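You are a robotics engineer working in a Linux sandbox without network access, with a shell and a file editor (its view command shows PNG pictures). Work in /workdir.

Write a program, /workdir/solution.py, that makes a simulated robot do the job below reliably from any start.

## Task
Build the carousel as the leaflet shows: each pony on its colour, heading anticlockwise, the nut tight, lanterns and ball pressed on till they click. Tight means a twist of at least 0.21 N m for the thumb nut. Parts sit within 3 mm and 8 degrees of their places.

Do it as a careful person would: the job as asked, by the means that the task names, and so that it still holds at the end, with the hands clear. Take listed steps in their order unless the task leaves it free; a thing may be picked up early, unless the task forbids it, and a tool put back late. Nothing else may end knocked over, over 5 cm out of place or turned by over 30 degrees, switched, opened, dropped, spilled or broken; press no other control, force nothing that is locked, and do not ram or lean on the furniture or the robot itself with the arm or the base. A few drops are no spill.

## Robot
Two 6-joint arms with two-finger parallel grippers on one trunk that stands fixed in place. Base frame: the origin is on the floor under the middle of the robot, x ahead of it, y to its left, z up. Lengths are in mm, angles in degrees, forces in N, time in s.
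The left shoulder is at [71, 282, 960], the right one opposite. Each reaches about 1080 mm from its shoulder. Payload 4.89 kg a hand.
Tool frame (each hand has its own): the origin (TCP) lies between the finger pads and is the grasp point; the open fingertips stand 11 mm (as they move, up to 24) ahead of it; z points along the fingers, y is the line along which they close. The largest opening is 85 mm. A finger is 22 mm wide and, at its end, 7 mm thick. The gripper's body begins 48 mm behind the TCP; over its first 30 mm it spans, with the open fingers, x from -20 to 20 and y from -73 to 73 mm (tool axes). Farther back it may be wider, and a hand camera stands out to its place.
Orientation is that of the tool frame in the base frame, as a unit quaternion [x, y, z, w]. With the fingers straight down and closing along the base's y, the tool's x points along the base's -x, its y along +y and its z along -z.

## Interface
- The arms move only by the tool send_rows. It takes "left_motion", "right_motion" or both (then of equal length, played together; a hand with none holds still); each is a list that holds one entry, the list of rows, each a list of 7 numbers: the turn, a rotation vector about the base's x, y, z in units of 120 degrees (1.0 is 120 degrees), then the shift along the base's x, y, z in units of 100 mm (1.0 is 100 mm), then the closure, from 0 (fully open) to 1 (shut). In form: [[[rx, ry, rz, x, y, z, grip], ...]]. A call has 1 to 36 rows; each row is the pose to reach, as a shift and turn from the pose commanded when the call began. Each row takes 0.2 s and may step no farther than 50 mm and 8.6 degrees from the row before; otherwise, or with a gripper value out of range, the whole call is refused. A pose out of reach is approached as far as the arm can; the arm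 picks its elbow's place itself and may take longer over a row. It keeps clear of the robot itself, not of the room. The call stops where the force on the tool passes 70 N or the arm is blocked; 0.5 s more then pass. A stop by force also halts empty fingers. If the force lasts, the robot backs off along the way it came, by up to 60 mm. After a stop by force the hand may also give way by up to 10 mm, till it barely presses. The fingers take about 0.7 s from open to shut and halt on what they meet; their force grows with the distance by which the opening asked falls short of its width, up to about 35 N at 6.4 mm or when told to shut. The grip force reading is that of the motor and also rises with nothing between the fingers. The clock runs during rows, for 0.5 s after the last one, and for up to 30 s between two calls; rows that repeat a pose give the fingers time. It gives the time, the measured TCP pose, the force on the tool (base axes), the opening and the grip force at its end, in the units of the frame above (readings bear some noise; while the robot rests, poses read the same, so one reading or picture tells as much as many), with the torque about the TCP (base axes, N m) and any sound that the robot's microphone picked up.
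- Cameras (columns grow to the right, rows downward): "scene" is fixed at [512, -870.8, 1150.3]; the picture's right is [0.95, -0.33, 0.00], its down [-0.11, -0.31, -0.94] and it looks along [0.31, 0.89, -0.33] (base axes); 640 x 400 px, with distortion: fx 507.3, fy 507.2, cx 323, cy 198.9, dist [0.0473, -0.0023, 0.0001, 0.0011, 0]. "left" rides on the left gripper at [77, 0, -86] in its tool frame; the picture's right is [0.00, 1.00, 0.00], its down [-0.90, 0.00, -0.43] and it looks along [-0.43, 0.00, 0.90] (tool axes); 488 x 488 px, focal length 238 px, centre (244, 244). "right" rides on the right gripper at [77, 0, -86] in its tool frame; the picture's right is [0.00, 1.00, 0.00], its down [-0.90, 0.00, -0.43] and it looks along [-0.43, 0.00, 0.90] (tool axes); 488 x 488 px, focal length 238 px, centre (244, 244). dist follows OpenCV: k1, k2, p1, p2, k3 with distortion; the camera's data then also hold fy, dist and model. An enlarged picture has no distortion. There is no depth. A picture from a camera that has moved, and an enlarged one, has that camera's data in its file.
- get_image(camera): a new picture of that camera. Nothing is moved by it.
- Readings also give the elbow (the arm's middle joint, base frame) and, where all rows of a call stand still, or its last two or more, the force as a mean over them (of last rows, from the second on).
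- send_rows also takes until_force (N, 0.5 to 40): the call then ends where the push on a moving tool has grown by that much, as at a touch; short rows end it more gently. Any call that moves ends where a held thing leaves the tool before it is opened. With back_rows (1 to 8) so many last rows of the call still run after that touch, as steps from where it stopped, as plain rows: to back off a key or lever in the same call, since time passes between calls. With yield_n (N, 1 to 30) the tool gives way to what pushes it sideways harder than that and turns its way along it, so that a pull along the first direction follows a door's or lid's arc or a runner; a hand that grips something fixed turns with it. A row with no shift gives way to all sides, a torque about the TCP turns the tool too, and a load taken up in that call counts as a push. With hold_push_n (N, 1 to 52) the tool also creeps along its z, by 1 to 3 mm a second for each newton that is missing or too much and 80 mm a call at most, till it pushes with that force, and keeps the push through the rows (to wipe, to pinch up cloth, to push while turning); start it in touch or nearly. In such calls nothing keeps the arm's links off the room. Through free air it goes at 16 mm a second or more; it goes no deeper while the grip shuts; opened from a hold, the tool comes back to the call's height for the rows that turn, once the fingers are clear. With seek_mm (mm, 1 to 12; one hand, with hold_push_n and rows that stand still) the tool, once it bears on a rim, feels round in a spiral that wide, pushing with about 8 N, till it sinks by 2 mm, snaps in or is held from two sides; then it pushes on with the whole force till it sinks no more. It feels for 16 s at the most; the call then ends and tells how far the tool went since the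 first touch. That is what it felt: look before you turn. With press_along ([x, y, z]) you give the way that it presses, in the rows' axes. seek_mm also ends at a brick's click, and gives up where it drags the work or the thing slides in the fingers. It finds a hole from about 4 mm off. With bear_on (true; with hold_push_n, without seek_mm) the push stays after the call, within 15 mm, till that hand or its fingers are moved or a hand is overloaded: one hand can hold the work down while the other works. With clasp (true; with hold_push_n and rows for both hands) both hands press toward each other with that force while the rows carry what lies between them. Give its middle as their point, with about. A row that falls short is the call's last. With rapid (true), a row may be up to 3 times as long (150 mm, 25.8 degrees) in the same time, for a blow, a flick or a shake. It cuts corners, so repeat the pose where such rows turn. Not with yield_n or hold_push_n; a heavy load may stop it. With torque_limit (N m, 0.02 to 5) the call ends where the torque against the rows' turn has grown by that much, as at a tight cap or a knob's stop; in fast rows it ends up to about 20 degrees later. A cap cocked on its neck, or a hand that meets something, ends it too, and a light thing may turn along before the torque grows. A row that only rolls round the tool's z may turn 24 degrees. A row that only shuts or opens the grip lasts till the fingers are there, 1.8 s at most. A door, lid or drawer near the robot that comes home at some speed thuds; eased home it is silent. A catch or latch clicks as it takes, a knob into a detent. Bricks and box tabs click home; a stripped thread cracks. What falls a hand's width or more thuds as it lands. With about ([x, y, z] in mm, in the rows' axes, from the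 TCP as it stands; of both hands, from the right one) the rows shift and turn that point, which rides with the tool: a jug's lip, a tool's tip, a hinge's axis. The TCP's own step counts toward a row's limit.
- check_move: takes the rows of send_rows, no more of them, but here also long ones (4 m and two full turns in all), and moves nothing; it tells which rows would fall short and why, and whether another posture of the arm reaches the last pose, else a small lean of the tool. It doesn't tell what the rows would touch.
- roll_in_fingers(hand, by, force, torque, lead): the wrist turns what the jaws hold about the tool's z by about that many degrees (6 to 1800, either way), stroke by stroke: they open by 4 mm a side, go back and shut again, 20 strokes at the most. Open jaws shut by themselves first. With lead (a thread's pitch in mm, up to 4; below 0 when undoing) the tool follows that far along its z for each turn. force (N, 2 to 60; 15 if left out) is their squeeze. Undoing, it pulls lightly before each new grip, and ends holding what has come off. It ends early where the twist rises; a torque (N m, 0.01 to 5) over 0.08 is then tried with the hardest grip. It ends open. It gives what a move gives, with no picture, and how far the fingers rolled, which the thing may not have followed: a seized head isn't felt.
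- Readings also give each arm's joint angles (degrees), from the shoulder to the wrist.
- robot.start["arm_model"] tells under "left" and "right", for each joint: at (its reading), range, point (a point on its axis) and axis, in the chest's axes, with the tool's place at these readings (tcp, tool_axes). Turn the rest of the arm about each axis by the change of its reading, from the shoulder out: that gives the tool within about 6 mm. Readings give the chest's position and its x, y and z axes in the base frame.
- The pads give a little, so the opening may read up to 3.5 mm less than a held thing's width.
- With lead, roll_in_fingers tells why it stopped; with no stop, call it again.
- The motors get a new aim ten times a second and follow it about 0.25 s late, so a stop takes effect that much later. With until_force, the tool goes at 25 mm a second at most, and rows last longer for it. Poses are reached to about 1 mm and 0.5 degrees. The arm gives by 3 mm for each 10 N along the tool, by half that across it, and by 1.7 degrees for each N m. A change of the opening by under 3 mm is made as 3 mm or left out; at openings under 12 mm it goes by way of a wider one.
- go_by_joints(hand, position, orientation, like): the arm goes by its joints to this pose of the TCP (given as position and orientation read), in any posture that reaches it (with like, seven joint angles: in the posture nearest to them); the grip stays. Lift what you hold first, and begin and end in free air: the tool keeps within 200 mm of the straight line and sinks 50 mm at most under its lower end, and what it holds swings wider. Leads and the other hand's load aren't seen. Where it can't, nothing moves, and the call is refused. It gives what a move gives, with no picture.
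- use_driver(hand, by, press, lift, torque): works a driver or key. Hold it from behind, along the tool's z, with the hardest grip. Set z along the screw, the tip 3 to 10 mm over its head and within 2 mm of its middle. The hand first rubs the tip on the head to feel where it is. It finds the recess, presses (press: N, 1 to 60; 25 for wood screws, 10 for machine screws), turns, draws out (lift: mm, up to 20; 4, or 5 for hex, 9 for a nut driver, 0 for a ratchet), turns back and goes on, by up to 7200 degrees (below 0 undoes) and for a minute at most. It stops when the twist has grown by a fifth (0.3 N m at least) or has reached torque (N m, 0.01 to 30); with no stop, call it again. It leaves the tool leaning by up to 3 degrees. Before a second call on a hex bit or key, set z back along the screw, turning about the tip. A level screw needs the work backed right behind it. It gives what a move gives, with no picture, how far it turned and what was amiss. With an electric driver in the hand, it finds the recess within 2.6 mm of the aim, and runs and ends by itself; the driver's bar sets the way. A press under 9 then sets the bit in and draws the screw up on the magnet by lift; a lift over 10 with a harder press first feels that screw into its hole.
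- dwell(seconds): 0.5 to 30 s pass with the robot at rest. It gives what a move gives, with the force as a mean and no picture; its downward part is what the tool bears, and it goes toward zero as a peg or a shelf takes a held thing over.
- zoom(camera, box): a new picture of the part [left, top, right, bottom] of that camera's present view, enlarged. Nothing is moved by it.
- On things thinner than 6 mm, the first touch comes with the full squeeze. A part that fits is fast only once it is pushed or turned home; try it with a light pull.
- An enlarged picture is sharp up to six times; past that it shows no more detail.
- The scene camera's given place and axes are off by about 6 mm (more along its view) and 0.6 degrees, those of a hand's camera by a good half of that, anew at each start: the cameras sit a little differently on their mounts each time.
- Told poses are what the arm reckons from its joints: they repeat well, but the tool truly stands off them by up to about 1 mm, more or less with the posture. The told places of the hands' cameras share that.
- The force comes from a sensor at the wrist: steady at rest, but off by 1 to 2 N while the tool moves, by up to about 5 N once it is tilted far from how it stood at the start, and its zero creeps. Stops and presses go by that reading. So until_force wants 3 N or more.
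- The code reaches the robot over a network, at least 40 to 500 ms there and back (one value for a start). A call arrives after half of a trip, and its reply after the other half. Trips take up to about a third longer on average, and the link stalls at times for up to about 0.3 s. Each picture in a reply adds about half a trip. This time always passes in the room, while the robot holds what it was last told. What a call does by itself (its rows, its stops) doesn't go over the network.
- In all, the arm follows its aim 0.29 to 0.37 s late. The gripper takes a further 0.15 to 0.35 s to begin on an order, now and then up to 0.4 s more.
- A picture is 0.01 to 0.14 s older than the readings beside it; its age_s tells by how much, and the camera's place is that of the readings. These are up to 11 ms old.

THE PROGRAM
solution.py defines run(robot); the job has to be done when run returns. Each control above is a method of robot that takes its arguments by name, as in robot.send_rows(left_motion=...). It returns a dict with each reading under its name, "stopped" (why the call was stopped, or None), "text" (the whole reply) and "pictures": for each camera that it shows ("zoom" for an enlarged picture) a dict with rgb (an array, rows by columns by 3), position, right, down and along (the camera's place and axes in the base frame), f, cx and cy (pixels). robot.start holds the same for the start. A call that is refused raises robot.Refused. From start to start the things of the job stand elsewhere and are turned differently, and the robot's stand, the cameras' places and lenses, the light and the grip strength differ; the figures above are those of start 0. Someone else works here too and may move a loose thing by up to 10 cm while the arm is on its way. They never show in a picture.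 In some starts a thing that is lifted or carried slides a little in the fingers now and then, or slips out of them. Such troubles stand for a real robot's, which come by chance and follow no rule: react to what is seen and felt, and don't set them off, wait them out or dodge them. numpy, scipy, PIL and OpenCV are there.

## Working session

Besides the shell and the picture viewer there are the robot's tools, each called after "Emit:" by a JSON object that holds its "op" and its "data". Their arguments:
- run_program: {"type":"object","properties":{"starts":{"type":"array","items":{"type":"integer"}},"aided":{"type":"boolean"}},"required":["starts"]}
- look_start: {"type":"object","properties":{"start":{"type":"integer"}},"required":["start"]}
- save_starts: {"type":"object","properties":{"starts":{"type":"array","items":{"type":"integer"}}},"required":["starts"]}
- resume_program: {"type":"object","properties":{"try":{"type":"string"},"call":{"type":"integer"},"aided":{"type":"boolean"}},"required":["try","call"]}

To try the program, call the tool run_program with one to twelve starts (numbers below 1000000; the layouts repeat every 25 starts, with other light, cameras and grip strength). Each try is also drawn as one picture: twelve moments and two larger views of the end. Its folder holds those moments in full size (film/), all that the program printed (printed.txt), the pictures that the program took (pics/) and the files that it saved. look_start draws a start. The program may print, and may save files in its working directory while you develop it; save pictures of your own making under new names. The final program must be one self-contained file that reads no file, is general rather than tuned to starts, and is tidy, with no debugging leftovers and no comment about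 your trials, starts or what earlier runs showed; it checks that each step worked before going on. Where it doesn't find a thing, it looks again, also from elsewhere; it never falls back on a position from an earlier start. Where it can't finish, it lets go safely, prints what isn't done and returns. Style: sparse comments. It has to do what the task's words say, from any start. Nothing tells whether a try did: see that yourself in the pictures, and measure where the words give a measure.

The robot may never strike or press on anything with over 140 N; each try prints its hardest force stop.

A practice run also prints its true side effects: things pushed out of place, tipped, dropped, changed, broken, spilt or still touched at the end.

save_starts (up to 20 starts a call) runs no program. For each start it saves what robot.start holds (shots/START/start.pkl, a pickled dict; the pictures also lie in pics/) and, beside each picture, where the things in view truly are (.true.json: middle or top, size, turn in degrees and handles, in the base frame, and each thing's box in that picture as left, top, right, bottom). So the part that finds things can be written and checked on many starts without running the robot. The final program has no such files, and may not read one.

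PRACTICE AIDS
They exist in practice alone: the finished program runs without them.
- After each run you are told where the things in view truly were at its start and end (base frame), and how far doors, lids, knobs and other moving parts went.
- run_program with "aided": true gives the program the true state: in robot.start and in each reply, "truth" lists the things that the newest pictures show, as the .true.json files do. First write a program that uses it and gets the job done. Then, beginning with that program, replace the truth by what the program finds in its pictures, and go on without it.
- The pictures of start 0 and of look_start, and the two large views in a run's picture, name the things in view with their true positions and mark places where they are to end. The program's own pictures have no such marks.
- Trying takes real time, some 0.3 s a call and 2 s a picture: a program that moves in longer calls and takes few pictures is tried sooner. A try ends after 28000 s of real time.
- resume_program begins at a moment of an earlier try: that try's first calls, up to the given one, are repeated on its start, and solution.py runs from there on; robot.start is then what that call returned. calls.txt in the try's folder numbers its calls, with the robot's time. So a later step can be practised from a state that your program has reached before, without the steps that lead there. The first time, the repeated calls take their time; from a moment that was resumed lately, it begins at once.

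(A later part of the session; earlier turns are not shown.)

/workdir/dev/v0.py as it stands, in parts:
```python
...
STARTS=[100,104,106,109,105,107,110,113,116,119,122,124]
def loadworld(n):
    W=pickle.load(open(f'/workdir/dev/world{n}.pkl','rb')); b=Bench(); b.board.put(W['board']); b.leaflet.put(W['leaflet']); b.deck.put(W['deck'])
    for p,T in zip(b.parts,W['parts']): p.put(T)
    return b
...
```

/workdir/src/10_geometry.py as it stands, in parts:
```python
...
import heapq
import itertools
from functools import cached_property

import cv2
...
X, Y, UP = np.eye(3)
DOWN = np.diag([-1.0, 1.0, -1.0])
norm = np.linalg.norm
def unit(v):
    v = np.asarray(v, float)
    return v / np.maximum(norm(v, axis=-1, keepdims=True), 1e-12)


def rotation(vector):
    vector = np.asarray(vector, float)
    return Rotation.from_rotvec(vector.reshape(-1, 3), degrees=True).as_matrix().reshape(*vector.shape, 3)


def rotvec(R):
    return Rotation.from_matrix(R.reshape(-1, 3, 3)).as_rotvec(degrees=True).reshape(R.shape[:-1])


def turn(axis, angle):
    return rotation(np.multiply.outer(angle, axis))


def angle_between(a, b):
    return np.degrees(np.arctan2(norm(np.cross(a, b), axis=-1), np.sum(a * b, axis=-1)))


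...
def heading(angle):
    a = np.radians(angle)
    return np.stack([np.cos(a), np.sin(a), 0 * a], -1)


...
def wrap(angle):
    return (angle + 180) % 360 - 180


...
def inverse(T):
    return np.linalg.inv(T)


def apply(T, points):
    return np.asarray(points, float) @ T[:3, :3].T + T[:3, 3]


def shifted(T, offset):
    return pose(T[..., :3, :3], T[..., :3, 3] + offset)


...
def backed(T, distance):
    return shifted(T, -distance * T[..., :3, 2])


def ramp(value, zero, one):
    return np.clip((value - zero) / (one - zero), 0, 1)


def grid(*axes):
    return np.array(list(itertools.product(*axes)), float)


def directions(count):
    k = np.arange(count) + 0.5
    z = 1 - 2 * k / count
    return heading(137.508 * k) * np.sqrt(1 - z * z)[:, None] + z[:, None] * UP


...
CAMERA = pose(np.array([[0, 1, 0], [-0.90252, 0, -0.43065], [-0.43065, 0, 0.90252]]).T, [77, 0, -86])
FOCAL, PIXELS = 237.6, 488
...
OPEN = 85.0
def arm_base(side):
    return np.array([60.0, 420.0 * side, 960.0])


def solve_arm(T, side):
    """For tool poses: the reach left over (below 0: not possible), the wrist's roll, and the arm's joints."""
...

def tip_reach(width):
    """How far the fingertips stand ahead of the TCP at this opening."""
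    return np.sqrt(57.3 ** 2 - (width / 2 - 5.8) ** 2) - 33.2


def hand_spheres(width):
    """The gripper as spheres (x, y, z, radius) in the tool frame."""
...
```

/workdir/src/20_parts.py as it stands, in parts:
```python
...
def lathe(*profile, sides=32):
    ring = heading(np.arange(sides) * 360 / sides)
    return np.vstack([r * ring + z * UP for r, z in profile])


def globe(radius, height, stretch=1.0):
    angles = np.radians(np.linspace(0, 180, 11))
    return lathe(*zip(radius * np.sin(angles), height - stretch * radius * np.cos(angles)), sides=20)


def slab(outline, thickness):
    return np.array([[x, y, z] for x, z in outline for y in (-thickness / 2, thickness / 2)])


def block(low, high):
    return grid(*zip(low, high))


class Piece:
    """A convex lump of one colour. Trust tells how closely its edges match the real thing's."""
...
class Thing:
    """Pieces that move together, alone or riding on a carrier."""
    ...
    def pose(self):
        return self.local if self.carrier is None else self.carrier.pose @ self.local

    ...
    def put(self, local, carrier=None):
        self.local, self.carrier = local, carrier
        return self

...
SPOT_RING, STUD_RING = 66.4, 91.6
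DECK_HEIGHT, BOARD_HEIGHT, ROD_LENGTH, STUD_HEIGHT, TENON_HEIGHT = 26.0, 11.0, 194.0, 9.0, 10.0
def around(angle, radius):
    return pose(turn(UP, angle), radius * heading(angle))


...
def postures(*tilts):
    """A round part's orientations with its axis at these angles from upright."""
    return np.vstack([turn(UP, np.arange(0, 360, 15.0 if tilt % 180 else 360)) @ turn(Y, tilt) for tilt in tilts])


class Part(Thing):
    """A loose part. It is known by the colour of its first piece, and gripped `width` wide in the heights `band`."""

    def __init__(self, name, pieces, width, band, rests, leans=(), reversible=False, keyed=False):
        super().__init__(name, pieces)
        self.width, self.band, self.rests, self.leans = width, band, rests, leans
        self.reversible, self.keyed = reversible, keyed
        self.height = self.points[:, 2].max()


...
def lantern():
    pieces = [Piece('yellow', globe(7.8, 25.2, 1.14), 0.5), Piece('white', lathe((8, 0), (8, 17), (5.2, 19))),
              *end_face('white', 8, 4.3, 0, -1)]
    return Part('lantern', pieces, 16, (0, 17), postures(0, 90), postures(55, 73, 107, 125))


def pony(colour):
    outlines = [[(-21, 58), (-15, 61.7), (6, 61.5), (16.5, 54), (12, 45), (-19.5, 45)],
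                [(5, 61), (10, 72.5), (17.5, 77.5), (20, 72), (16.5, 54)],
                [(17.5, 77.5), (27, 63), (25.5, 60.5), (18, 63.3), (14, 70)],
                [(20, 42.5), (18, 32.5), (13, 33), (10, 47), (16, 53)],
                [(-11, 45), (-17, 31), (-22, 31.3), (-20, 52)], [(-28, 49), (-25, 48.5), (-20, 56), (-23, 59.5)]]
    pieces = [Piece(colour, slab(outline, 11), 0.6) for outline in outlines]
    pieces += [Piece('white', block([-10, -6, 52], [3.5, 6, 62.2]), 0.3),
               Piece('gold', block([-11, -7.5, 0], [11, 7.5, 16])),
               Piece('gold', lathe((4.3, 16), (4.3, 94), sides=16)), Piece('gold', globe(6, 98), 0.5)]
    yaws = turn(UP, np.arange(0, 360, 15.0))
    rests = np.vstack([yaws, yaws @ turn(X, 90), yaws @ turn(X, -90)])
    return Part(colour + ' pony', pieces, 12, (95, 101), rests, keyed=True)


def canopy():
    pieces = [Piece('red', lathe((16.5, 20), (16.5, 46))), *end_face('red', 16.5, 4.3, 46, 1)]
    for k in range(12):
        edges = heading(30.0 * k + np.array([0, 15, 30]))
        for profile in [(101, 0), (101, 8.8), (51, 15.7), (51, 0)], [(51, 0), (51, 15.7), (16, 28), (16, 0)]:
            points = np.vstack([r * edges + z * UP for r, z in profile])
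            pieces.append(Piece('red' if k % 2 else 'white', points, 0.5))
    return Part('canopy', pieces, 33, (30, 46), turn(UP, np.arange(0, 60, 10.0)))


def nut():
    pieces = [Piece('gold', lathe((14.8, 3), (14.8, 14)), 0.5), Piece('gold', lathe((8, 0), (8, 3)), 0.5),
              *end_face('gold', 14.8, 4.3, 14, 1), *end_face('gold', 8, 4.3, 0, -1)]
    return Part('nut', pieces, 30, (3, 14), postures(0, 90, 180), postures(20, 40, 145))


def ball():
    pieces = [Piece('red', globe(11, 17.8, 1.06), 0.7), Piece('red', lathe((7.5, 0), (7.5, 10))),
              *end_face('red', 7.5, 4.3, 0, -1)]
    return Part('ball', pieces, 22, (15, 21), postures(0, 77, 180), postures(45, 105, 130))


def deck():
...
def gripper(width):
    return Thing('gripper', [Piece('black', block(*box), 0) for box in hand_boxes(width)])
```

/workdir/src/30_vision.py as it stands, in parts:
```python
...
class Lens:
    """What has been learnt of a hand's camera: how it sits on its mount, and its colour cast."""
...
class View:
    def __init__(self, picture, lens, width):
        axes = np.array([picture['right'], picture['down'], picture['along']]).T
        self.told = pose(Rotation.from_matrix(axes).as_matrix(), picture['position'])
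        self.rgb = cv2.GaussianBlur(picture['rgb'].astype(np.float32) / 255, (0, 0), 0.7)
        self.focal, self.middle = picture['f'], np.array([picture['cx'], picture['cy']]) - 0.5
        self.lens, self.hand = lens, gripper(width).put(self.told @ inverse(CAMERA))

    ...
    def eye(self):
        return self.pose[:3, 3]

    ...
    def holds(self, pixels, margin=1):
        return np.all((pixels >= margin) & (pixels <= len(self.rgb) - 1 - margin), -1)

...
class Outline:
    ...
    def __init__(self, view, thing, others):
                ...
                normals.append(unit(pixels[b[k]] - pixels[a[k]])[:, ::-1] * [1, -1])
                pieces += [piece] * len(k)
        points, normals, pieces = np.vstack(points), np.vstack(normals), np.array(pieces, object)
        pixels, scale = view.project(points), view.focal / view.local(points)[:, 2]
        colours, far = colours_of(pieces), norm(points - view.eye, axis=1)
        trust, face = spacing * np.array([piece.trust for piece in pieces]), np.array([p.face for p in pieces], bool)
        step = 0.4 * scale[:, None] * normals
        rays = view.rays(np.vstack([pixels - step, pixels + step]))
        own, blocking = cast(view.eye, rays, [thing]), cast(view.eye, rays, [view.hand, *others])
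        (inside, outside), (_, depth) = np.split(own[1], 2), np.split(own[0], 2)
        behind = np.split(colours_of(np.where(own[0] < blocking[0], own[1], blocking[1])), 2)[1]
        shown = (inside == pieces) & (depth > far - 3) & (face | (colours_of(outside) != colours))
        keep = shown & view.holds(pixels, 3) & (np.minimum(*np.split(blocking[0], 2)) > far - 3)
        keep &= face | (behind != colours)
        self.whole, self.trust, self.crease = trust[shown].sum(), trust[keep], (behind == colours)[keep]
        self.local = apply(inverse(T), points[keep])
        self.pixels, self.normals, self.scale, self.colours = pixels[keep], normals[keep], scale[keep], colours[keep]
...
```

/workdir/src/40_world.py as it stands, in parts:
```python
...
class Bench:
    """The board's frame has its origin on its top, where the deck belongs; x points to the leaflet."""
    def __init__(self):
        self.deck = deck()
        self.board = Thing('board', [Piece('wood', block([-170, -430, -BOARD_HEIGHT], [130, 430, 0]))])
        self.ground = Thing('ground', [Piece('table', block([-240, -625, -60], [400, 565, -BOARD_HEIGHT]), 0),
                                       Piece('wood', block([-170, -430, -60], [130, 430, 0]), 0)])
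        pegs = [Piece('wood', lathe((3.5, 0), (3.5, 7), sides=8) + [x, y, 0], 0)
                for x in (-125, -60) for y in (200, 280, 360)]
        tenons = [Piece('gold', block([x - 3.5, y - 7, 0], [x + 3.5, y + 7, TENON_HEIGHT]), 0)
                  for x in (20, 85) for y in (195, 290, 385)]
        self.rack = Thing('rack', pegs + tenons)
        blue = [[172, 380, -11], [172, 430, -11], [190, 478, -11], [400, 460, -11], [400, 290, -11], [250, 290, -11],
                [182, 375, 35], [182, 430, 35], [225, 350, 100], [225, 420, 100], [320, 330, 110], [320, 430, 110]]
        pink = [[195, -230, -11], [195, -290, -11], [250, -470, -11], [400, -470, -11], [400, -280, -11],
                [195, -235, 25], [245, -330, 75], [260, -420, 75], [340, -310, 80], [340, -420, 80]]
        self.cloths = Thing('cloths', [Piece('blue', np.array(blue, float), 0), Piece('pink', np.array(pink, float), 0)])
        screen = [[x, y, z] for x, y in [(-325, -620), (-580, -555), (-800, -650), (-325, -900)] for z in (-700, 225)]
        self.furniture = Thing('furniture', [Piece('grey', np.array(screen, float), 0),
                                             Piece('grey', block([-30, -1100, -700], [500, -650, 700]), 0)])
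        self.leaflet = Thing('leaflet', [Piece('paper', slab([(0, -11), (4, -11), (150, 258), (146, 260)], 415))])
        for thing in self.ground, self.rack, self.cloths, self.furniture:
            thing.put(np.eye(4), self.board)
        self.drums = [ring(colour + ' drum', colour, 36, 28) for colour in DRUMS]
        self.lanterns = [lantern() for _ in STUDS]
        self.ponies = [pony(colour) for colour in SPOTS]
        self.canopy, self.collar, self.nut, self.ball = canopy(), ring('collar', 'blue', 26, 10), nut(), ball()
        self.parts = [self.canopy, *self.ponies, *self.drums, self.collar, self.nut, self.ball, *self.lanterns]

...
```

View /tmp/a.png

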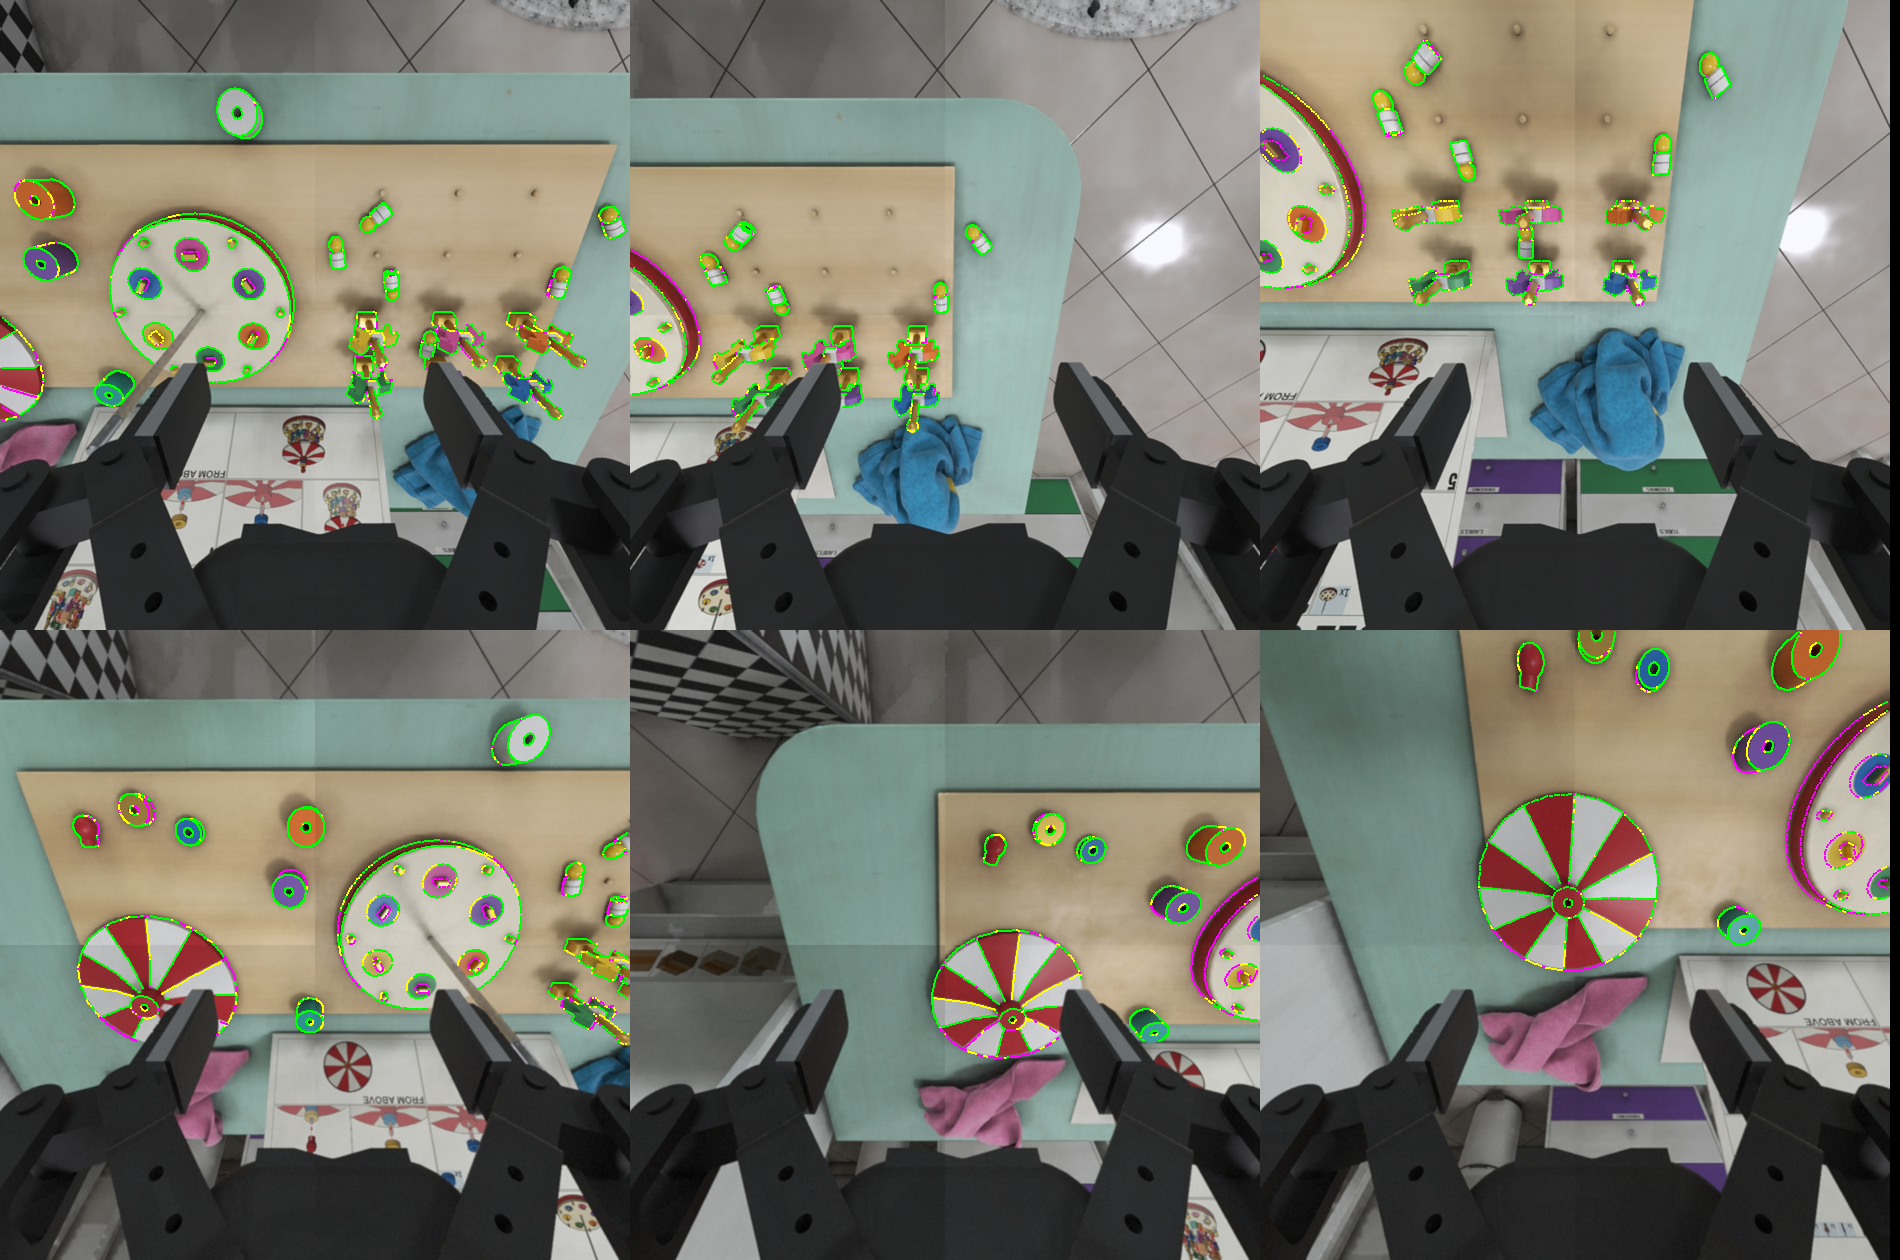

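```bash
cd /workdir; python - <<'E'
import re
p='src/10_geometry.py'; s=open(p).read()
s=s.replace('''def tip_reach(width):''','''def configuration(T, side):
    """A tool pose as its position, its lean from straight down and the wrist's roll."""
    z = T[..., :3, 2]
    lean = unit(z[..., :2]) * angle_between(z, -UP)[..., None]
    return np.concatenate([T[..., :3, 3], lean, solve_arm(T, side)[1][..., None]], -1)


def tool_pose(c, side):
    T = pose(rotation(c[..., 4, None] * X - c[..., 3, None] * Y) @ DOWN, c[..., :3])
    return T @ pose(turn(UP, solve_arm(T, side)[1] - c[..., 5]))


def tip_reach(width):''')
s=s.replace("from functools import cached_property","from functools import cached_property")
open(p,'w').write(s)
p='src/20_parts.py'; s=open(p).read()
a=s.index('def pony(colour):'); b=s.index('def canopy():')
s=s[:a]+'''def pony(colour):
    outlines = [[(-20.6, 57.5), (-14.6, 61.2), (6.4, 61), (16.9, 53.5), (12.4, 44.5), (-19.1, 44.5)],
                [(5.4, 60.5), (10.4, 72), (17.9, 77), (20.4, 71.5), (16.9, 53.5)],
                [(17.9, 77), (27.4, 62.5), (25.9, 60), (18.4, 62.8), (14.4, 69.5)],
                [(20.4, 42), (18.4, 32), (13.4, 32.5), (10.4, 46.5), (16.4, 52.5)],
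                [(-10.6, 44.5), (-16.6, 30.5), (-21.6, 30.8), (-19.6, 51.5)],
                [(-27.6, 48.5), (-24.6, 48), (-19.6, 55.5), (-22.6, 59)]]
    pieces = [Piece(colour, slab(outline, 11.3), 0.6) for outline in outlines]
    pieces += [Piece('white', block([-9.6, -6.8, 51.5], [3.9, 6.8, 61.7]), 0.3),
               Piece('gold', block([-11.2, -7.1, 0], [11.2, 7.1, 15.8])),
               Piece('gold', lathe((4.4, 16), (4.4, 94), sides=16), 0.5), Piece('gold', globe(6.2, 98, 0.97), 0.5)]
    yaws = turn(UP, np.arange(0, 360, 15.0))
    rests = np.vstack([yaws, yaws @ turn(X, 90), yaws @ turn(X, -90)])
    return Part(colour + ' pony', pieces, 12, (96, 100), rests, keyed=True)


'''+s[b:]
s=s.replace("return Part('lantern', pieces, 16, (0, 17),","return Part('lantern', pieces, 16, (0, 26),")
s+='''

def hand_body():
    boxes = [([-15, -60, -50], [15, 60, 24]), ([-62, -72, -130], [100, 72, -48])]
    return Thing('hand', [Piece('black', lathe((46, -130), (60, -200), (60, -300), sides=12), 0),
                          *(Piece('black', block(*box), 0) for box in boxes)])
'''
open(p,'w').write(s)
p='src/30_vision.py'; s=open(p).read()
s=s.replace("def __init__(self, picture, lens, width):","def __init__(self, picture, lens, width, *blockers):")
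s=s.replace("self.lens, self.hand = lens, gripper(width).put(self.told @ inverse(CAMERA))","self.lens, self.hands = lens, [gripper(width).put(self.told @ inverse(CAMERA)), *blockers]")
s=s.replace("[view.hand, *others]","[*view.hands, *others]")
open(p,'w').write(s)
p='src/40_world.py'; s=open(p).read()
s=s.replace("Piece('gold', block([x - 3.5, y - 7, 0]","Piece('wood', block([x - 3.5, y - 7, 0]")
open(p,'w').write(s)
E
cat > src/50_arm.py <<'E'
# ---------------------------------------------------------------- an arm

class Trouble(Exception):
    """A step did not work out."""


def straight(start, end, step):
    """Poses on the straight way to `end`, at most `step` mm apart."""
    shift, spin = end[:3, 3] - start[:3, 3], rotvec(end[:3, :3] @ start[:3, :3].T)
    count = int(max(norm(shift) / step, norm(spin) / 6)) + 1
    t = np.arange(1, count + 1)[:, None] / count
    return pose(rotation(t * spin) @ start[:3, :3], start[:3, 3] + t * shift)


class Arm:
    def __init__(self, robot, name, side):
        self.robot, self.name, self.side = robot, name, side
        self.lens, self.body, self.partner = Lens(), hand_body(), None
        self.opening, self.held, self.clicked = OPEN, None, False
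        self.read(robot.start)

    def read(self, reply):
        R = Rotation.from_quat(reply[self.name + '_orientation']).as_matrix()
        self.pose, self.width = pose(R, reply[self.name + '_position']), reply[self.name + '_width']
        self.force = np.array(reply[self.name + '_contact_force'])
        self.torque = np.array(reply[self.name + '_wrist_torque'])
        self.clicked |= 'click' in reply.get('text', '')
        self.body.put(self.pose)

    def play(self, poses, **options):
        """Goes through tool poses, one to a row. Returns why it was stopped, if it was."""
        base = self.pose
        for first in range(0, len(poses), 20):
            batch = np.array(poses[first:first + 20])
            rows = np.column_stack([rotvec(batch[:, :3, :3] @ base[:3, :3].T) / 120, (batch[:, :3, 3] - base[:3, 3]) / 100,
                                    np.full(len(batch), 1 - self.opening / OPEN)])
            reply = self.robot.send_rows(**{self.name + '_motion': [rows.tolist()]}, **options)
            self.read(reply)
            if reply['stopped']:
                return reply['stopped']
            base = batch[-1]
        return None

    def follow(self, poses):
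        stopped = self.play([*poses, poses[-1], poses[-1]])
        if stopped:
            self.play([self.pose] * 2)
            raise Trouble(stopped)

    def move(self, target, step=12):
        self.follow(straight(self.pose, target, step))

    def settle(self, target):
        for _ in range(3):
            self.move(target)
            if norm(self.pose[:3, 3] - target[:3, 3]) < 0.45:
                break

    def feel(self, target, force=4, step=5):
        """Goes toward a pose till the tool meets something. Tells whether it did."""
        return bool(self.play([*straight(self.pose, target, step), target], until_force=force))

    def grip(self, opening):
        self.opening = min(opening, OPEN)
        self.play([self.pose] * 4)

    def view(self, picture):
        return View(picture, self.lens, self.width, hand_body().put(self.partner.pose))

    def zoom(self, left, top, size):
        box = [int(left), int(top), int(left + size), int(top + size)]
        return self.robot.zoom(camera=self.name, box=box)['pictures']['zoom']

    def look(self, point, field):
        """An enlarged view, `field` mm wide, around a point."""
        p = apply(inverse(self.pose @ CAMERA @ self.lens.offset), point)
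        scale = FOCAL / max(p[2], 30)
        size = int(np.clip(field * scale, PIXELS / 6 + 1, PIXELS))
        return self.view(self.zoom(*np.clip(PIXELS / 2 + scale * p[:2] - size / 2, 0, PIXELS - size), size))

    def look_around(self):
        """The camera's whole view at twice its resolution."""
        half = PIXELS // 2
        tiles = [[self.zoom(left, top, half) for left in (0, half)] for top in (0, half)]
        return self.view({**tiles[0][0], 'rgb': np.vstack([np.hstack([tile['rgb'] for tile in row]) for row in tiles])})
E
cat > src/55_planner.py <<'E'
# ---------------------------------------------------------------- planning grips and ways

STAND_OFF, LINK_RADIUS, MARGIN = 80.0, 65.0, 16.0
RETREAT = np.array([0, 10, 22, 36, 55, STAND_OFF])[:, None]


def grips(part, leans):
    """Tool poses in a part's frame, and how surely each holds it."""
    tip, (low, high) = tip_reach(part.width), part.band
    band = np.linspace(low, high, 15)[:, None] * UP
    corners = np.array([[-11, 0, tip], [11, 0, tip]])
    found = {}
    for lean, level, depth in grid(leans, [-12, -8, -4, 0, 2.5, 5, 9], [5.5, 8, 11, 16]):
        R = turn(Y, lean) @ DOWN
        x, _, z = (corners @ R.T).T
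        T = pose(R, [depth - x.max() if lean < 0 else -depth - x.min(), 0,
                     low + level - z.min() if abs(lean) <= 90 else high - level - z.max()])
        x, _, z = apply(inverse(T), band).T
        covered = ramp(np.minimum(11 - abs(x), tip - z), -0.5, 5).mean() * (high - low)
        quality = min(covered / min(high - low, 18), 1) * ramp(z.max(), -12, -2)
        if quality > 0.25:
            found[lean, level, depth] = T, quality
    poses, quality = map(np.array, zip(*found.values()))
    if part.keyed:
        tips = pose(turn(UP, np.arange(0, 360, 15.0))[:, None] @ turn(X, np.array([0, -10, 10.0]))).reshape(-1, 4, 4)
        best = [max((key for key in found if key[0] == lean), key=lambda key: found[key][1] - abs(key[1] + 4) / 99) for lean in leans]
        poses = np.array([found[key][0] for key in best])
        poses = (pose(p=band[7]) @ tips @ pose(p=-band[7]))[:, None] @ poses
        poses = poses.reshape(-1, 4, 4)
        quality = 0.7 + 0.3 * ramp(abs(poses[:, 1, 0]), 0.1, 0.6) - 0.8 * abs(poses[:, 2, 1]) - 0.3 * norm(poses[:, :2, 2], axis=1)
    spheres = hand_spheres(part.width + 8)
    centres = np.einsum('nij,sj->nsi', poses[:, :3, :3], spheres[:, :3]) + poses[:, None, :3, 3]
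    alone = Thing(part.name, part.pieces).put(np.eye(4))
    clear = alone.gaps(centres.reshape(-1, 3), np.tile(spheres[:, 3], len(poses)), 2).reshape(len(poses), -1).min(1) > 1.5
    return poses[clear], quality[clear]


def symmetries(part, flips=False):
    spins = pose(turn(UP, np.arange(0, 360, 360.0 if part.keyed else 15.0)))
    return np.vstack([spins, pose(turn(X, 180), part.height * UP) @ spins]) if flips and part.reversible else spins


class Options:
    """Tool poses, by grip and by the part's turn about its axis, at which a part may be taken or left.

    Their merits start as quick upper bounds and are made exact when they matter.
    """

    def __init__(self, planner, part, places, holds, lift, opening):
        self.planner, self.terms = planner, (part, lift, opening)
        self.poses = places[None] @ holds[:, None]
        rough = [planner.ease(arm, self.poses.reshape(-1, 4, 4), *self.terms, rough=True) for arm in planner.arms]
        self.merit = np.reshape(rough, (2, *self.poses.shape[:2]))
        self.exact = np.isinf(self.merit)

    def refine(self, side, grip):
        merit, exact = self.merit[side, grip], self.exact[side, grip]
        if exact[merit.argmax()]:
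            return False
        rows = np.argsort(np.where(exact, np.inf, -merit))[:min(4, np.sum(~exact))]
        merit[rows], exact[rows] = self.planner.ease(self.planner.arms[side], self.poses[grip, rows], *self.terms), True
        return True

    def best(self, side, grip):
        return self.poses[grip, self.merit[side, grip].argmax()]


def choose(quality, *options, least=-1.0):
    """The merit, the arm's index and the tool poses of the best grip that suits all the options."""
    total = quality + sum(each.merit.max(2) for each in options)
    while total.max() > least:
        side, grip = np.unravel_index(total.argmax(), total.shape)
        if not any(each.refine(side, grip) for each in options):
            return total.max(), side, *(each.best(side, grip) for each in options)
        total[side, grip] += np.nan_to_num(0)
        total[side, grip] = np.broadcast_to(quality, total.shape)[side, grip] + sum(each.merit[side, grip].max() for each in options)
    return None


class Planner:
    def __init__(self, bench, arms):
        self.bench, self.arms = bench, arms
        self.random = np.random.default_rng(0)

    def room(self, arm, poses, spheres, things, beyond):
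        """For each tool pose, the least gap between the arm, with these spheres at its end, and the things."""
        radii = np.r_[spheres[:, 3] + 3 * (spheres[:, 2] < -15), [LINK_RADIUS] * 5]
        flat, least = poses.reshape(-1, 4, 4), []
        for batch in np.array_split(flat, 1 + len(flat) * len(radii) // 40000):
            centres = spheres[:, :3] @ batch[:, :3, :3].transpose(0, 2, 1) + batch[:, None, :3, 3]
            centres = np.hstack([centres, solve_arm(batch, arm.side)[2]]).reshape(-1, 3)
            gaps = [thing.gaps(centres, np.tile(radii, len(batch)), beyond) for thing in things]
            least.append(np.min(gaps, 0).reshape(len(batch), len(radii)).min(1))
        return np.concatenate(least).reshape(poses.shape[:-2])

    def ease(self, arm, poses, part, lift, opening, rough=False):
        """How easily an arm gets its open hand to these poses and lifts the part from them; -inf if not at all."""
        rises = np.linspace(0, lift, 2 + int(lift / 20))[:, None] * UP
        ways = [(opening, backed(poses[:, None], RETREAT[[0, -1]] if rough else RETREAT)),
                (part.width, shifted(poses[:, None], rises[-1:] if rough else rises))]
        spare, roll, _ = solve_arm(np.hstack([way for _, way in ways]), arm.side)
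        spare = spare.min(1)
        room = np.where(spare > 2, 8.0, 0)
        for width, way in ways:
            spheres, some = hand_spheres(width), room > 1
            if rough:
                spheres, way = outermost(spheres), way[:, :1]
            if some.any():
                room[some] = np.minimum(room[some], self.room(arm, way[some], spheres, self.bench.things(part), 8).min(1))
        merit = 0.6 * np.sqrt(ramp(room, 1, 8)) + 0.4 * np.sqrt(ramp(spare, 2, 30)) - 0.0004 * abs(roll[:, 0])
        return np.where(room > 1, merit, -np.inf)

    def route(self, arm, target):
        """Rows that take an arm and what it holds to a pose, clear of everything known; slow where it is tight."""
        things = [*self.bench.things(arm.held), arm.partner.body]
        spheres = hand_spheres(max(arm.width, arm.opening))
        if arm.held:
            points = apply(arm.held.local, arm.held.points[::max(1, len(arm.held.points) // 200)])
            spheres = np.vstack([spheres, np.column_stack([points, np.zeros(len(points))])])
        ends = np.array([arm.pose, target])
        tight = self.room(arm, ends, spheres, things, MARGIN) - 1
        reach = min(0, solve_arm(arm.pose, arm.side)[0] - 1)

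        def span(a, b):
            return norm((b - a) * [1, 1, 1, 3, 3, 1.7], axis=-1)

        def between(a, b):
            return np.linspace(a, b, 2 + int(span(a, b) / 10))

        def free(way):
            poses = tool_pose(way, arm.side)
            wanted = np.minimum(MARGIN, (tight + 0.1 * np.maximum(span(way[:, None], nodes[:2]) - 40, 0)).min(1))
            return (solve_arm(poses, arm.side)[0].min() >= reach
                    and np.all(self.room(arm, poses, spheres, things, MARGIN) >= wanted))

        nearby = [shifted(backed(ends, back), rise * UP) for back, rise in grid([0, 50, 110], [0, 35, 75, 120])]
        nodes = configuration(np.vstack(nearby), arm.side)
        for scatter in 0.4, 0.8, 1.3:
            blend = self.random.uniform(-0.3, 1.3, (40, 1)).clip(0, 1)
            noise = self.random.normal([-30, 0, 70, 0, 0, 0], [70, 70, 60, 18, 18, 40], (40, 6))
            nodes = np.vstack([nodes, nodes[0] + blend * (nodes[1] - nodes[0]) + scatter * noise])
        nodes = nodes[[k < 2 or (abs(node[5]) < 169 and free(node[None])) for k, node in enumerate(nodes)]] if not free(between(*nodes[:2])) else nodes[:2]
        queue, done = [(0, 0, [0])], set()
        while queue:
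            _, length, path = heapq.heappop(queue)
            last = nodes[path[-1]]
            if path[-1] in done or (len(path) > 1 and not all(map(free, (way := between(nodes[path[-2]], last))[2::5][None])) ) or (len(path) > 1 and not free(way)):
                continue
            if path[-1] == 1:
                legs = [tool_pose(np.linspace(a, b, 3 + int(span(a, b) / 4)), arm.side) for a, b in zip(nodes[path], nodes[path[1:]])]
                return np.vstack([paced(leg, self.room(arm, leg[::3], spheres, things, 45).repeat(3)) for leg in legs])
            done.add(path[-1])
            for k in set(range(len(nodes))) - done:
                so_far = length + span(last, nodes[k]) + 40
                heapq.heappush(queue, (so_far + 1.5 * span(nodes[k], nodes[1]), so_far, path + [k]))
        raise Trouble('no free way was found')


def outermost(spheres):
    """The few spheres of the hand that touch things first."""
    return spheres[np.unique(np.argmax(spheres[:, :3] @ directions(40).T + spheres[:, 3:], 0))]


def paced(poses, room):
    """Picks rows from a finely drawn way; the last is repeated, so that the corner is not cut."""
    shifts = norm(np.diff(poses[:, :3, 3], axis=0), axis=1)
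    turns = norm(rotvec(poses[1:, :3, :3] @ poses[:-1, :3, :3].transpose(0, 2, 1)), axis=1)
    step = np.clip(room[:len(shifts)], 9, 40)
    clock = np.cumsum(np.maximum(shifts / step, turns / np.minimum(6, 2 + step / 4)))
    rows = np.searchsorted(clock, np.arange(1, clock[-1])) + 1
    return poses[[*rows, -1, -1]]
E
export OMP_NUM_THREADS=1; cat > /tmp/t.py <<'E'
exec(open('/workdir/dev/v0.py').read())
import dev.k0 as k0
r=np.random.default_rng(0)
c=r.normal([700,100,900,0,0,0],[80,100,60,25,25,70],(200,6))
for side,h in((1,'left'),(-1,'right')):
    T=tool_pose(c,side); print(abs(wrap(configuration(T,side)-c)).max())
    q,d=k0.ik(T,h); sp,roll,_=solve_arm(T,side); print(abs(wrap(q[:,5]*side-roll)).max(), (sp>0).mean(), ((812-d)-sp).min())
b=Bench()
for p in [b.drums[0],b.lanterns[0],b.ponies[0],b.canopy,b.collar,b.nut,b.ball]:
    t=time.time(); G,q=grips(p,np.arange(-70,75,7.0)); print(p.name,len(G),q.min().round(2),q.max().round(2),round(time.time()-t,2))
print(outermost(hand_spheres(30)))
E
python /tmp/t.py
```

```text
2.842170943040401e-14
2.842170943040401e-14 0.875 -2.2737367544323206e-13
2.842170943040401e-14
2.842170943040401e-14 0.615 -2.2737367544323206e-13
teal drum 582 0.25 1.0 0.06
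lantern 574 0.25 1.0 0.05
green pony 1512 0.28 1.0 0.12
canopy 210 0.25 0.94 0.1
collar 334 0.25 1.0 0.03
nut 354 0.26 1.0 0.03
ball 260 0.25 1.0 0.03
[[ -11.     22.     23.36    0.  ]
 [  11.     22.     23.36    0.  ]
 [   4.     24.5    13.36    4.5 ]
 [  -4.     61.    -72.4     9.  ]
 [   4.     61.    -72.4     9.  ]
 [ -48.      8.    -86.     13.  ]
 [  86.      9.    -88.     13.  ]
 [ -11.    -22.     23.36    0.  ]
 [  11.    -22.     23.36    0.  ]
 [  -4.    -61.    -72.4     9.  ]
 [   4.    -61.    -72.4     9.  ]
 [ -48.     -8.    -86.     13.  ]
 [  86.     -9.    -88.     13.  ]
 [  86.     -9.   -102.     13.  ]
 [   0.      0.   -200.     46.  ]]
```

```bash
cd /workdir; cat > src/55_planner.py <<'E'
# ---------------------------------------------------------------- planning grips and ways

STAND_OFF, HOVER, LINK_RADIUS, MARGIN = 80.0, 16.0, 65.0, 16.0
RETREAT = np.array([0, 10, 22, 36, 55, STAND_OFF])[:, None]
Plan = namedtuple('Plan', 'merit arm part opening pick place')


def side_grips(part, leans):
    tip, (low, high) = tip_reach(part.width), part.band
    band = np.linspace(low, high, 15)[:, None] * UP
    poses, quality = [], []
    for lean, level, depth in grid(leans, [-12, -8, -4, 0, 2.5, 5, 9], [5.5, 8, 11, 16]):
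        R = turn(Y, lean) @ DOWN
        x, _, z = R @ [[-11, 11], [0, 0], [tip, tip]]
        poses.append(pose(R, [depth - x.max() if lean < 0 else -depth - x.min(), 0,
                              low + level - z.min() if abs(lean) <= 90 else high - level - z.max()]))
        x, _, z = apply(inverse(poses[-1]), band).T
        covered = ramp(np.minimum.reduce([11 - abs(x), tip - z, z + 8]), -0.5, 5).mean() * (high - low)
        quality.append(min(covered / min(high - low, 18), 1))
    return np.array(poses), np.array(quality)


def knob_grips(part):
    yaw, tip, lean = grid(range(0, 360, 15), [0, -10, 10], range(-42, 43, 7)).T
    R = turn(UP, yaw) @ turn(X, tip) @ turn(Y, lean) @ DOWN
    quality = 0.7 + 0.3 * ramp(abs(heading(yaw)[:, 1]), 0.1, 0.6) - 0.015 * abs(tip) - 0.004 * abs(lean)
    return backed(pose(R, np.mean(part.band) * UP), tip_reach(part.width) - 10), quality


def grips(part, leans):
    """Tool poses in a part's frame, and how surely each holds it."""
    poses, quality = knob_grips(part) if part.keyed else side_grips(part, leans)
    gaps = sphere_gaps(poses, hand_spheres(part.width + 8), [Thing(part.name, part.pieces).put(np.eye(4))], 2)
    keep = (gaps > 1.5) & (quality > 0.25)
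    return poses[keep], quality[keep]


def symmetries(part, flips=False):
    spins = pose(turn(UP, np.arange(0, 360, 360.0 if part.keyed else 15.0)))
    return np.vstack([spins, pose(turn(X, 180), part.height * UP) @ spins]) if flips and part.reversible else spins


def sphere_gaps(poses, spheres, things, beyond, side=None):
    """For each pose, the least gap between the things and spheres that ride on it; with a side, that arm's too."""
    radii = np.r_[spheres[:, 3], [LINK_RADIUS] * 5 if side else []]
    flat, least = poses.reshape(-1, 4, 4), []
    for batch in np.array_split(flat, 1 + len(flat) * len(radii) // 40000):
        centres = spheres[:, :3] @ batch[:, :3, :3].transpose(0, 2, 1) + batch[:, None, :3, 3]
        if side:
            centres = np.hstack([centres, solve_arm(batch, side)[2]])
        gaps = [thing.gaps(centres.reshape(-1, 3), np.tile(radii, len(batch)), beyond) for thing in things]
        least.append(np.min(gaps, 0).reshape(len(batch), len(radii)).min(1))
    return np.concatenate(least).reshape(poses.shape[:-2])


def padded_hand(width, rough=False):
    """The hand's spheres, enlarged behind the fingers; or, roughly, the few that touch things first."""
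    spheres = hand_spheres(width)
    spheres[:, 3] += 3 * (spheres[:, 2] < -15)
    return spheres[np.unique(np.argmax(spheres[:, :3] @ directions(40).T + spheres[:, 3:], 0))] if rough else spheres


def ease(arm, poses, things, width, opening, lift, rough=False):
    """How easily an arm gets its open hand to these poses and lifts a part from them; -inf if not at all."""
    rises = np.linspace(0, lift, 2 + int(lift / 20))[:, None] * UP
    ways = [(opening, backed(poses[:, None], RETREAT[:1] if rough else RETREAT)),
            (width, shifted(poses[:, None], rises[-1:] if rough else rises))]
    spare, roll, _ = solve_arm(np.hstack([way for _, way in ways]), arm.side)
    room = np.where(spare.min(1) > 2, 8.0, 0)
    for gap, way in ways:
        some = room > 1
        if some.any():
            room[some] = np.minimum(room[some], sphere_gaps(way[some], padded_hand(gap, rough), things, 8, arm.side).min(1))
    merit = 0.6 * np.sqrt(ramp(room, 1, 8)) + 0.4 * np.sqrt(ramp(spare.min(1), 2, 30)) - 0.0004 * abs(roll[:, 0])
    return np.where(room > 1, merit, -np.inf)


class Options:
    """Tool poses, by grip and by the part's turn about its axis, at which a part may be taken or left.

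    Their merits start as quick upper bounds and are made exact when they matter.
    """

    def __init__(self, arms, places, holds, *terms):
        self.arms, self.terms, self.poses = arms, terms, places[None] @ holds[:, None]
        rough = [ease(arm, self.poses.reshape(-1, 4, 4), *terms, rough=True) for arm in arms]
        self.merit = np.reshape(rough, (len(arms), *self.poses.shape[:2]))
        self.exact = np.isinf(self.merit)

    def refine(self, k, grip):
        merit, exact = self.merit[k, grip], self.exact[k, grip]
        if exact[merit.argmax()]:
            return False
        rows = np.argsort(np.where(exact, np.inf, -merit))[:min(4, np.sum(~exact))]
        merit[rows], exact[rows] = ease(self.arms[k], self.poses[grip, rows], *self.terms), True
        return True


def choose(quality, *options, least=-1.0):
    """The merit, the arm and the tool poses of the best grip that suits all the options."""
    total = quality + sum(each.merit.max(2) for each in options)
    while total.max() > least:
        k, grip = np.unravel_index(total.argmax(), total.shape)
        if not any(each.refine(k, grip) for each in options):
            return total.max(), options[0].arms[k], *(each.poses[grip, each.merit[k, grip].argmax()] for each in options)
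        total[k, grip] = quality[grip] + sum(each.merit[k, grip].max() for each in options)
    return None


def paced(poses, room):
    """Picks rows from a finely drawn way; the last is repeated, so that the corner is not cut."""
    shifts = norm(np.diff(poses[:, :3, 3], axis=0), axis=1)
    turns = norm(rotvec(poses[1:, :3, :3] @ poses[:-1, :3, :3].transpose(0, 2, 1)), axis=1)
    step = np.clip(room[:len(shifts)], 9, 40)
    clock = np.cumsum(np.maximum(shifts / step, turns / np.minimum(6, 2 + step / 4)))
    return poses[[*np.searchsorted(clock, np.arange(1, clock[-1])) + 1, -1, -1]]


def route(arm, target, things):
    """Rows that take an arm and what it holds to a pose, clear of the things; slow where it is tight."""
    things, spheres = [*things, arm.partner.body], padded_hand(max(arm.width, arm.opening))
    if arm.held:
        points = apply(arm.held.local, arm.held.points[::1 + len(arm.held.points) // 250])
        spheres = np.vstack([spheres, np.column_stack([points, np.zeros(len(points))])])
    ends = np.array([arm.pose, target])
    tight = sphere_gaps(ends, spheres, things, MARGIN, arm.side) - 1
    reach = min(0, solve_arm(arm.pose, arm.side)[0] - 1)
    nearby = [shifted(backed(ends, back), rise * UP) for back, rise in grid([0, 50, 110], [0, 35, 75, 120])]
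    nodes = configuration(np.vstack(nearby), arm.side)
    random = np.random.default_rng(int(norm(ends) * 1000))
    noise = random.normal([-30, 0, 70, 0, 0, 0], [70, 70, 60, 18, 18, 40], (120, 6)) * np.linspace(0.3, 1.4, 120)[:, None]
    nodes = np.vstack([nodes, nodes[0] + random.uniform(-0.3, 1.3, (120, 1)).clip(0, 1) * (nodes[1] - nodes[0]) + noise])

    def span(a, b):
        return norm((b - a) * [1, 1, 1, 3, 3, 1.7], axis=-1)

    def free(way):
        poses = tool_pose(way, arm.side)
        wanted = np.minimum(MARGIN, (tight + 0.1 * np.maximum(span(way[:, None], nodes[:2]) - 40, 0)).min(1))
        return ((solve_arm(poses, arm.side)[0] >= reach) & (abs(way[:, 5]) < 175)
                & (sphere_gaps(poses, spheres, things, MARGIN, arm.side) >= wanted))

    def passable(a, b):
        way = np.linspace(a, b, 2 + int(span(a, b) / 10))
        return free(way[::5]).all() and free(way).all()

    queue, left = [(0, 0, [0])], {0, 1, *np.flatnonzero(free(nodes))}
    while queue:
        _, length, path = heapq.heappop(queue)
        if path[-1] not in left or len(path) > 1 and not passable(*nodes[path[-2:]]):
            continue
        if path[-1] == 1:
            legs = [tool_pose(np.linspace(a, b, 3 + int(span(a, b) / 4)), arm.side) for a, b in zip(nodes[path], nodes[path[1:]])]
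            return np.vstack([paced(leg, sphere_gaps(leg[::3], spheres, things, 45, arm.side).repeat(3)) for leg in legs])
        left.remove(path[-1])
        for k in left:
            so_far = length + span(nodes[path[-1]], nodes[k]) + 40
            heapq.heappush(queue, (so_far + 1.5 * span(nodes[k], nodes[1]), so_far, path + [k]))
    raise Trouble('no free way was found')


class Planner:
    LEANS, ANY_LEANS = np.arange(-70, 85, 7), np.arange(-168, 180, 12)
    SLACKS, GOOD = (14, 8), 1.9

    def __init__(self, bench, arms):
        self.bench, self.arms = bench, arms

    def taking(self, part, holds, opening, without=()):
        return Options(self.arms, part.pose @ symmetries(part, flips=True), holds, self.bench.things(part, *without),
                       part.width, opening, part.rise)

    def leaving(self, part, holds, opening, goal, travel, arms=None):
        return Options(arms or self.arms, goal @ symmetries(part), holds, self.bench.things(part),
                       part.width, opening, travel + HOVER)

    def direct(self, parts, goal, travel, leans=LEANS):
        """The best way to carry one of these like parts to a goal in one grip."""
        best = None
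        holds, quality = grips(parts[0], leans)
        for slack in self.SLACKS:
            opening = parts[0].width + slack
            leaving = self.leaving(parts[0], holds, opening, goal, travel)
            for part in parts:
                found = choose(quality + slack / 30, self.taking(part, holds, opening), leaving, least=best.merit if best else -1)
                if found:
                    best = Plan(found[0], found[1], part, opening, *found[2:])
            if best:
                break
        return best

    def free_spots(self, part):
        """Points on the board with room for a part and the fingers, the handiest first."""
        board, things = self.bench.board.pose, self.bench.things(part, self.bench.ground)
        spots = apply(board, grid(range(-140, 60, 20), range(-400, 401, 20), [0]))
        gaps = sphere_gaps(pose(p=spots + 12 * UP), np.zeros((1, 4)), things, 200) - max(norm(part.points[:, :2], axis=1))
        cost = np.max([norm(spots - arm_base(side), axis=1) for side in (1, -1)], 0) - 4 * np.minimum(gaps, 70)
        chosen = []
        for spot in spots[gaps > 22][np.argsort(cost[gaps > 22])]:
            if all(norm(spot - other) > 90 for other in chosen):
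                chosen.append(spot)
        return chosen[:4]

    def rest_poses(self, part):
        """Poses in which a part may be set down for a while."""
        for spot in self.free_spots(part):
            upright = turn(UP, np.arange(0, 360, 45.0 if part.keyed else 360))
            lying = turn(UP, np.array([180.0, 135, 225])) @ turn(Y, part.lies) if part.lies else []
            for R in *upright, *lying:
                middle = R @ part.centre * [1, 1, 0]
                yield pose(R, spot - middle - (part.points @ R[2]).min() * UP)

    def regrip(self, part, goal=None, travel=0):
        """A way to set a part down so that it can be carried to the goal from there; and that resting pose."""
        before, best = part.pose, None
        holds, quality = grips(part, self.ANY_LEANS)
        for slack in self.SLACKS:
            opening = part.width + slack
            taking = self.taking(part, holds, opening)
            for rest in self.rest_poses(part) if choose(quality, taking) else []:
                found = choose(quality, taking, self.leaving(part, holds, opening, rest, 0))
                onward = found and (goal is None or self.direct([part.put(rest)], goal, travel))
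                part.put(before)
                if onward:
                    merit = min(found[0] + 0.5, getattr(onward, 'merit', np.inf))
                    if not best or merit > best[0].merit:
                        best = Plan(merit, found[1], part, opening, *found[2:]), rest
                    if merit > self.GOOD + 0.6:
                        return best
            if best:
                break
        return best
E
python - <<'E'
p='/workdir/src/10_geometry.py'; s=open(p).read()
s=s.replace("import itertools\n","import itertools\nfrom collections import namedtuple\n")
open(p,'w').write(s)
p='/workdir/src/20_parts.py'; s=open(p).read()
s=s.replace('''    def __init__(self, name, pieces, width, band, rests, leans=(), reversible=False, keyed=False):
        super().__init__(name, pieces)
        self.width, self.band, self.rests, self.leans = width, band, rests, leans
        self.reversible, self.keyed = reversible, keyed
        self.height = self.points[:, 2].max()''','''    def __init__(self, name, pieces, width, band, rests, leans=(), lies=None, reversible=False, keyed=False):
        super().__init__(name, pieces)
        self.width, self.band, self.rests, self.leans, self.lies = width, band, rests, leans, lies
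        self.reversible, self.keyed = reversible, keyed
        self.height, self.rise = self.points[:, 2].max(), 14 + TENON_HEIGHT * keyed''')
s=s.replace("postures(0, 90), postures(55, 73, 107, 125))","postures(0, 90), postures(55, 73, 107, 125), lies=90)")
s=s.replace("postures(0, 90, 180), postures(20, 40, 145))","postures(0, 90, 180), postures(20, 40, 145), lies=90)")
s=s.replace("postures(0, 77, 180), postures(45, 105, 130))","postures(0, 77, 180), postures(45, 105, 130), lies=77)")
open(p,'w').write(s)
E
cat > dev/plan_eval.py <<'E'
exec(open('/workdir/dev/v0.py').read())
class FakeArm:
    def __init__(s,name,side): s.name,s.side=name,side; s.body=hand_body(); s.held=None; s.width=s.opening=85; s.set(pose(DOWN,[470,430*side,1050]))
    def set(s,T): s.pose=T; s.body.put(T)
def desc(T,P):
    G=inverse(P)@T; z=G[:3,2]; tilt=angle_between(z,-UP)*np.sign(G[2,0]+1e-9); return f'b{tilt:.0f}'
def steps(b):
    level=0
    for d in b.drums: yield [d],pose(p=level*UP),ROD_LENGTH-level; level+=28
    for a in (30,330,90,270,150,210): yield b.lanterns,around(a,STUD_RING),9
    for k in (0,1,5,2,4,3): yield [b.ponies[k]],around(60*k,SPOT_RING)@pose(turn(UP,90.)),10
    for p,l in (b.canopy,112),(b.collar,158),(b.nut,168),(b.ball,186): yield [p],pose(p=l*UP),ROD_LENGTH-l
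for n in [int(a) for a in sys.argv[1:]] or STARTS:
    b=loadworld(n); arms=[FakeArm('L',1),FakeArm('R',-1)]; arms[0].partner,arms[1].partner=arms[1],arms[0]; P=Planner(b,arms); s=f'{n} deck {b.deck.pose[:2,3].round()}: '; t0=time.time()
    for parts,local,travel in steps(b):
        parts=[p for p in parts if p.carrier is None and p.local is not None]
        if not parts: s+=' MISSING'; continue
        goal=b.deck.pose@local; t=time.time(); plan=P.direct(parts,goal,travel); part=parts[0]
        s+=f' {part.name[:2]}'
        if not plan or plan.merit<P.GOOD:
            r=None
            for part in parts:
                r=P.regrip(part,goal,travel)
                if r: break
            s+=f'[direct {plan.merit if plan else -1:.1f} STAGE {r[0].merit if r else -1:.1f}]'
            if r and (not plan or r[0].merit>plan.merit): part.put(r[1]); plan=P.direct([part],goal,travel)
        if plan: part=plan.part; s+=f':{plan.arm.name}{plan.merit:.1f}{desc(plan.place,goal)}'+('n' if plan.opening<part.width+10 else '')
        else: s+=':FAIL'
        if time.time()-t>6: s+=f'({time.time()-t:.0f}s)'
        part.put(local,b.deck)
    print(s,f'{time.time()-t0:.0f}s',flush=True)
E
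export OMP_NUM_THREADS=1; (timeout 550 python dev/survey_eval.py 100 104 106 109 105 107 > /tmp/s1.txt 2>&1 & timeout 550 python dev/survey_eval.py 110 113 116 119 122 124 > /tmp/s2.txt 2>&1; wait); cat /tmp/s1.txt /tmp/s2.txt; timeout 300 python dev/plan_eval.py 106
```

```text
100 15s board [-2. -1.] leaf [175.  15.] -0 low  | MISSING [] nut 2
104 13s board [-1. -0.] leaf [174. -10.] 4 low  | MISSING [] nut 48
106 13s board [-1. -1.] leaf [199.   3.] -3 low  | MISSING [] nut 1
109 11s board [-1. -1.] leaf [185.  31.] 1 low  | MISSING [] nut 0
105 14s board [-1. -1.] leaf [191.  41.] -1 low  | MISSING [] nut 16
107 14s board [-0.  0.] leaf [167.  -6.] -3 low  | MISSING [] nut 1
110 15s board [-1.  0.] leaf [171.  13.] -3 low  | MISSING [] nut 1
113 14s board [-1. -0.] leaf [203. -12.] -3 low  | MISSING [] nut 1
116 13s board [-0.  0.] leaf [199.   3.] 2 low  | MISSING [] nut 1
119 13s board [-1.  0.] leaf [178. -37.] -4 low  | MISSING [] !white drum [-1.  0.  4.] tilt 0/0 nut 3
122 12s board [-0. -1.] leaf [191.  -4.] -3 low  | MISSING [] nut 19
124 15s board [-1.  1.] leaf [198. -10.] 4 low nut0.35 | MISSING [] nut 178
106 deck [809. -61.]:  te:R3.3b-42 wh:R3.3b-42 pu:R3.3b-42 or:R3.3b-42 la:L2.3b-28 la:R1.9b42 la:L2.4b-28 la[direct -1.0 STAGE 2.5]:R2.5b14(7s) la[direct -1.0 STAGE 2.3]:R2.5b14(25s) la[direct -1.0 STAGE 2.6]:L3.1b0(17s) gr[direct -1.0 STAGE 3.3]:R3.3b-7 or:L3.4b-14 ye:R3.3b-28 pu:L3.4b0 bl:L3.4b-14 pi:L3.4b0 ca:R3.3b-7 co:R2.5b0(9s) nu:R2.8b-7(9s) ba:R3.1b63 88s
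```

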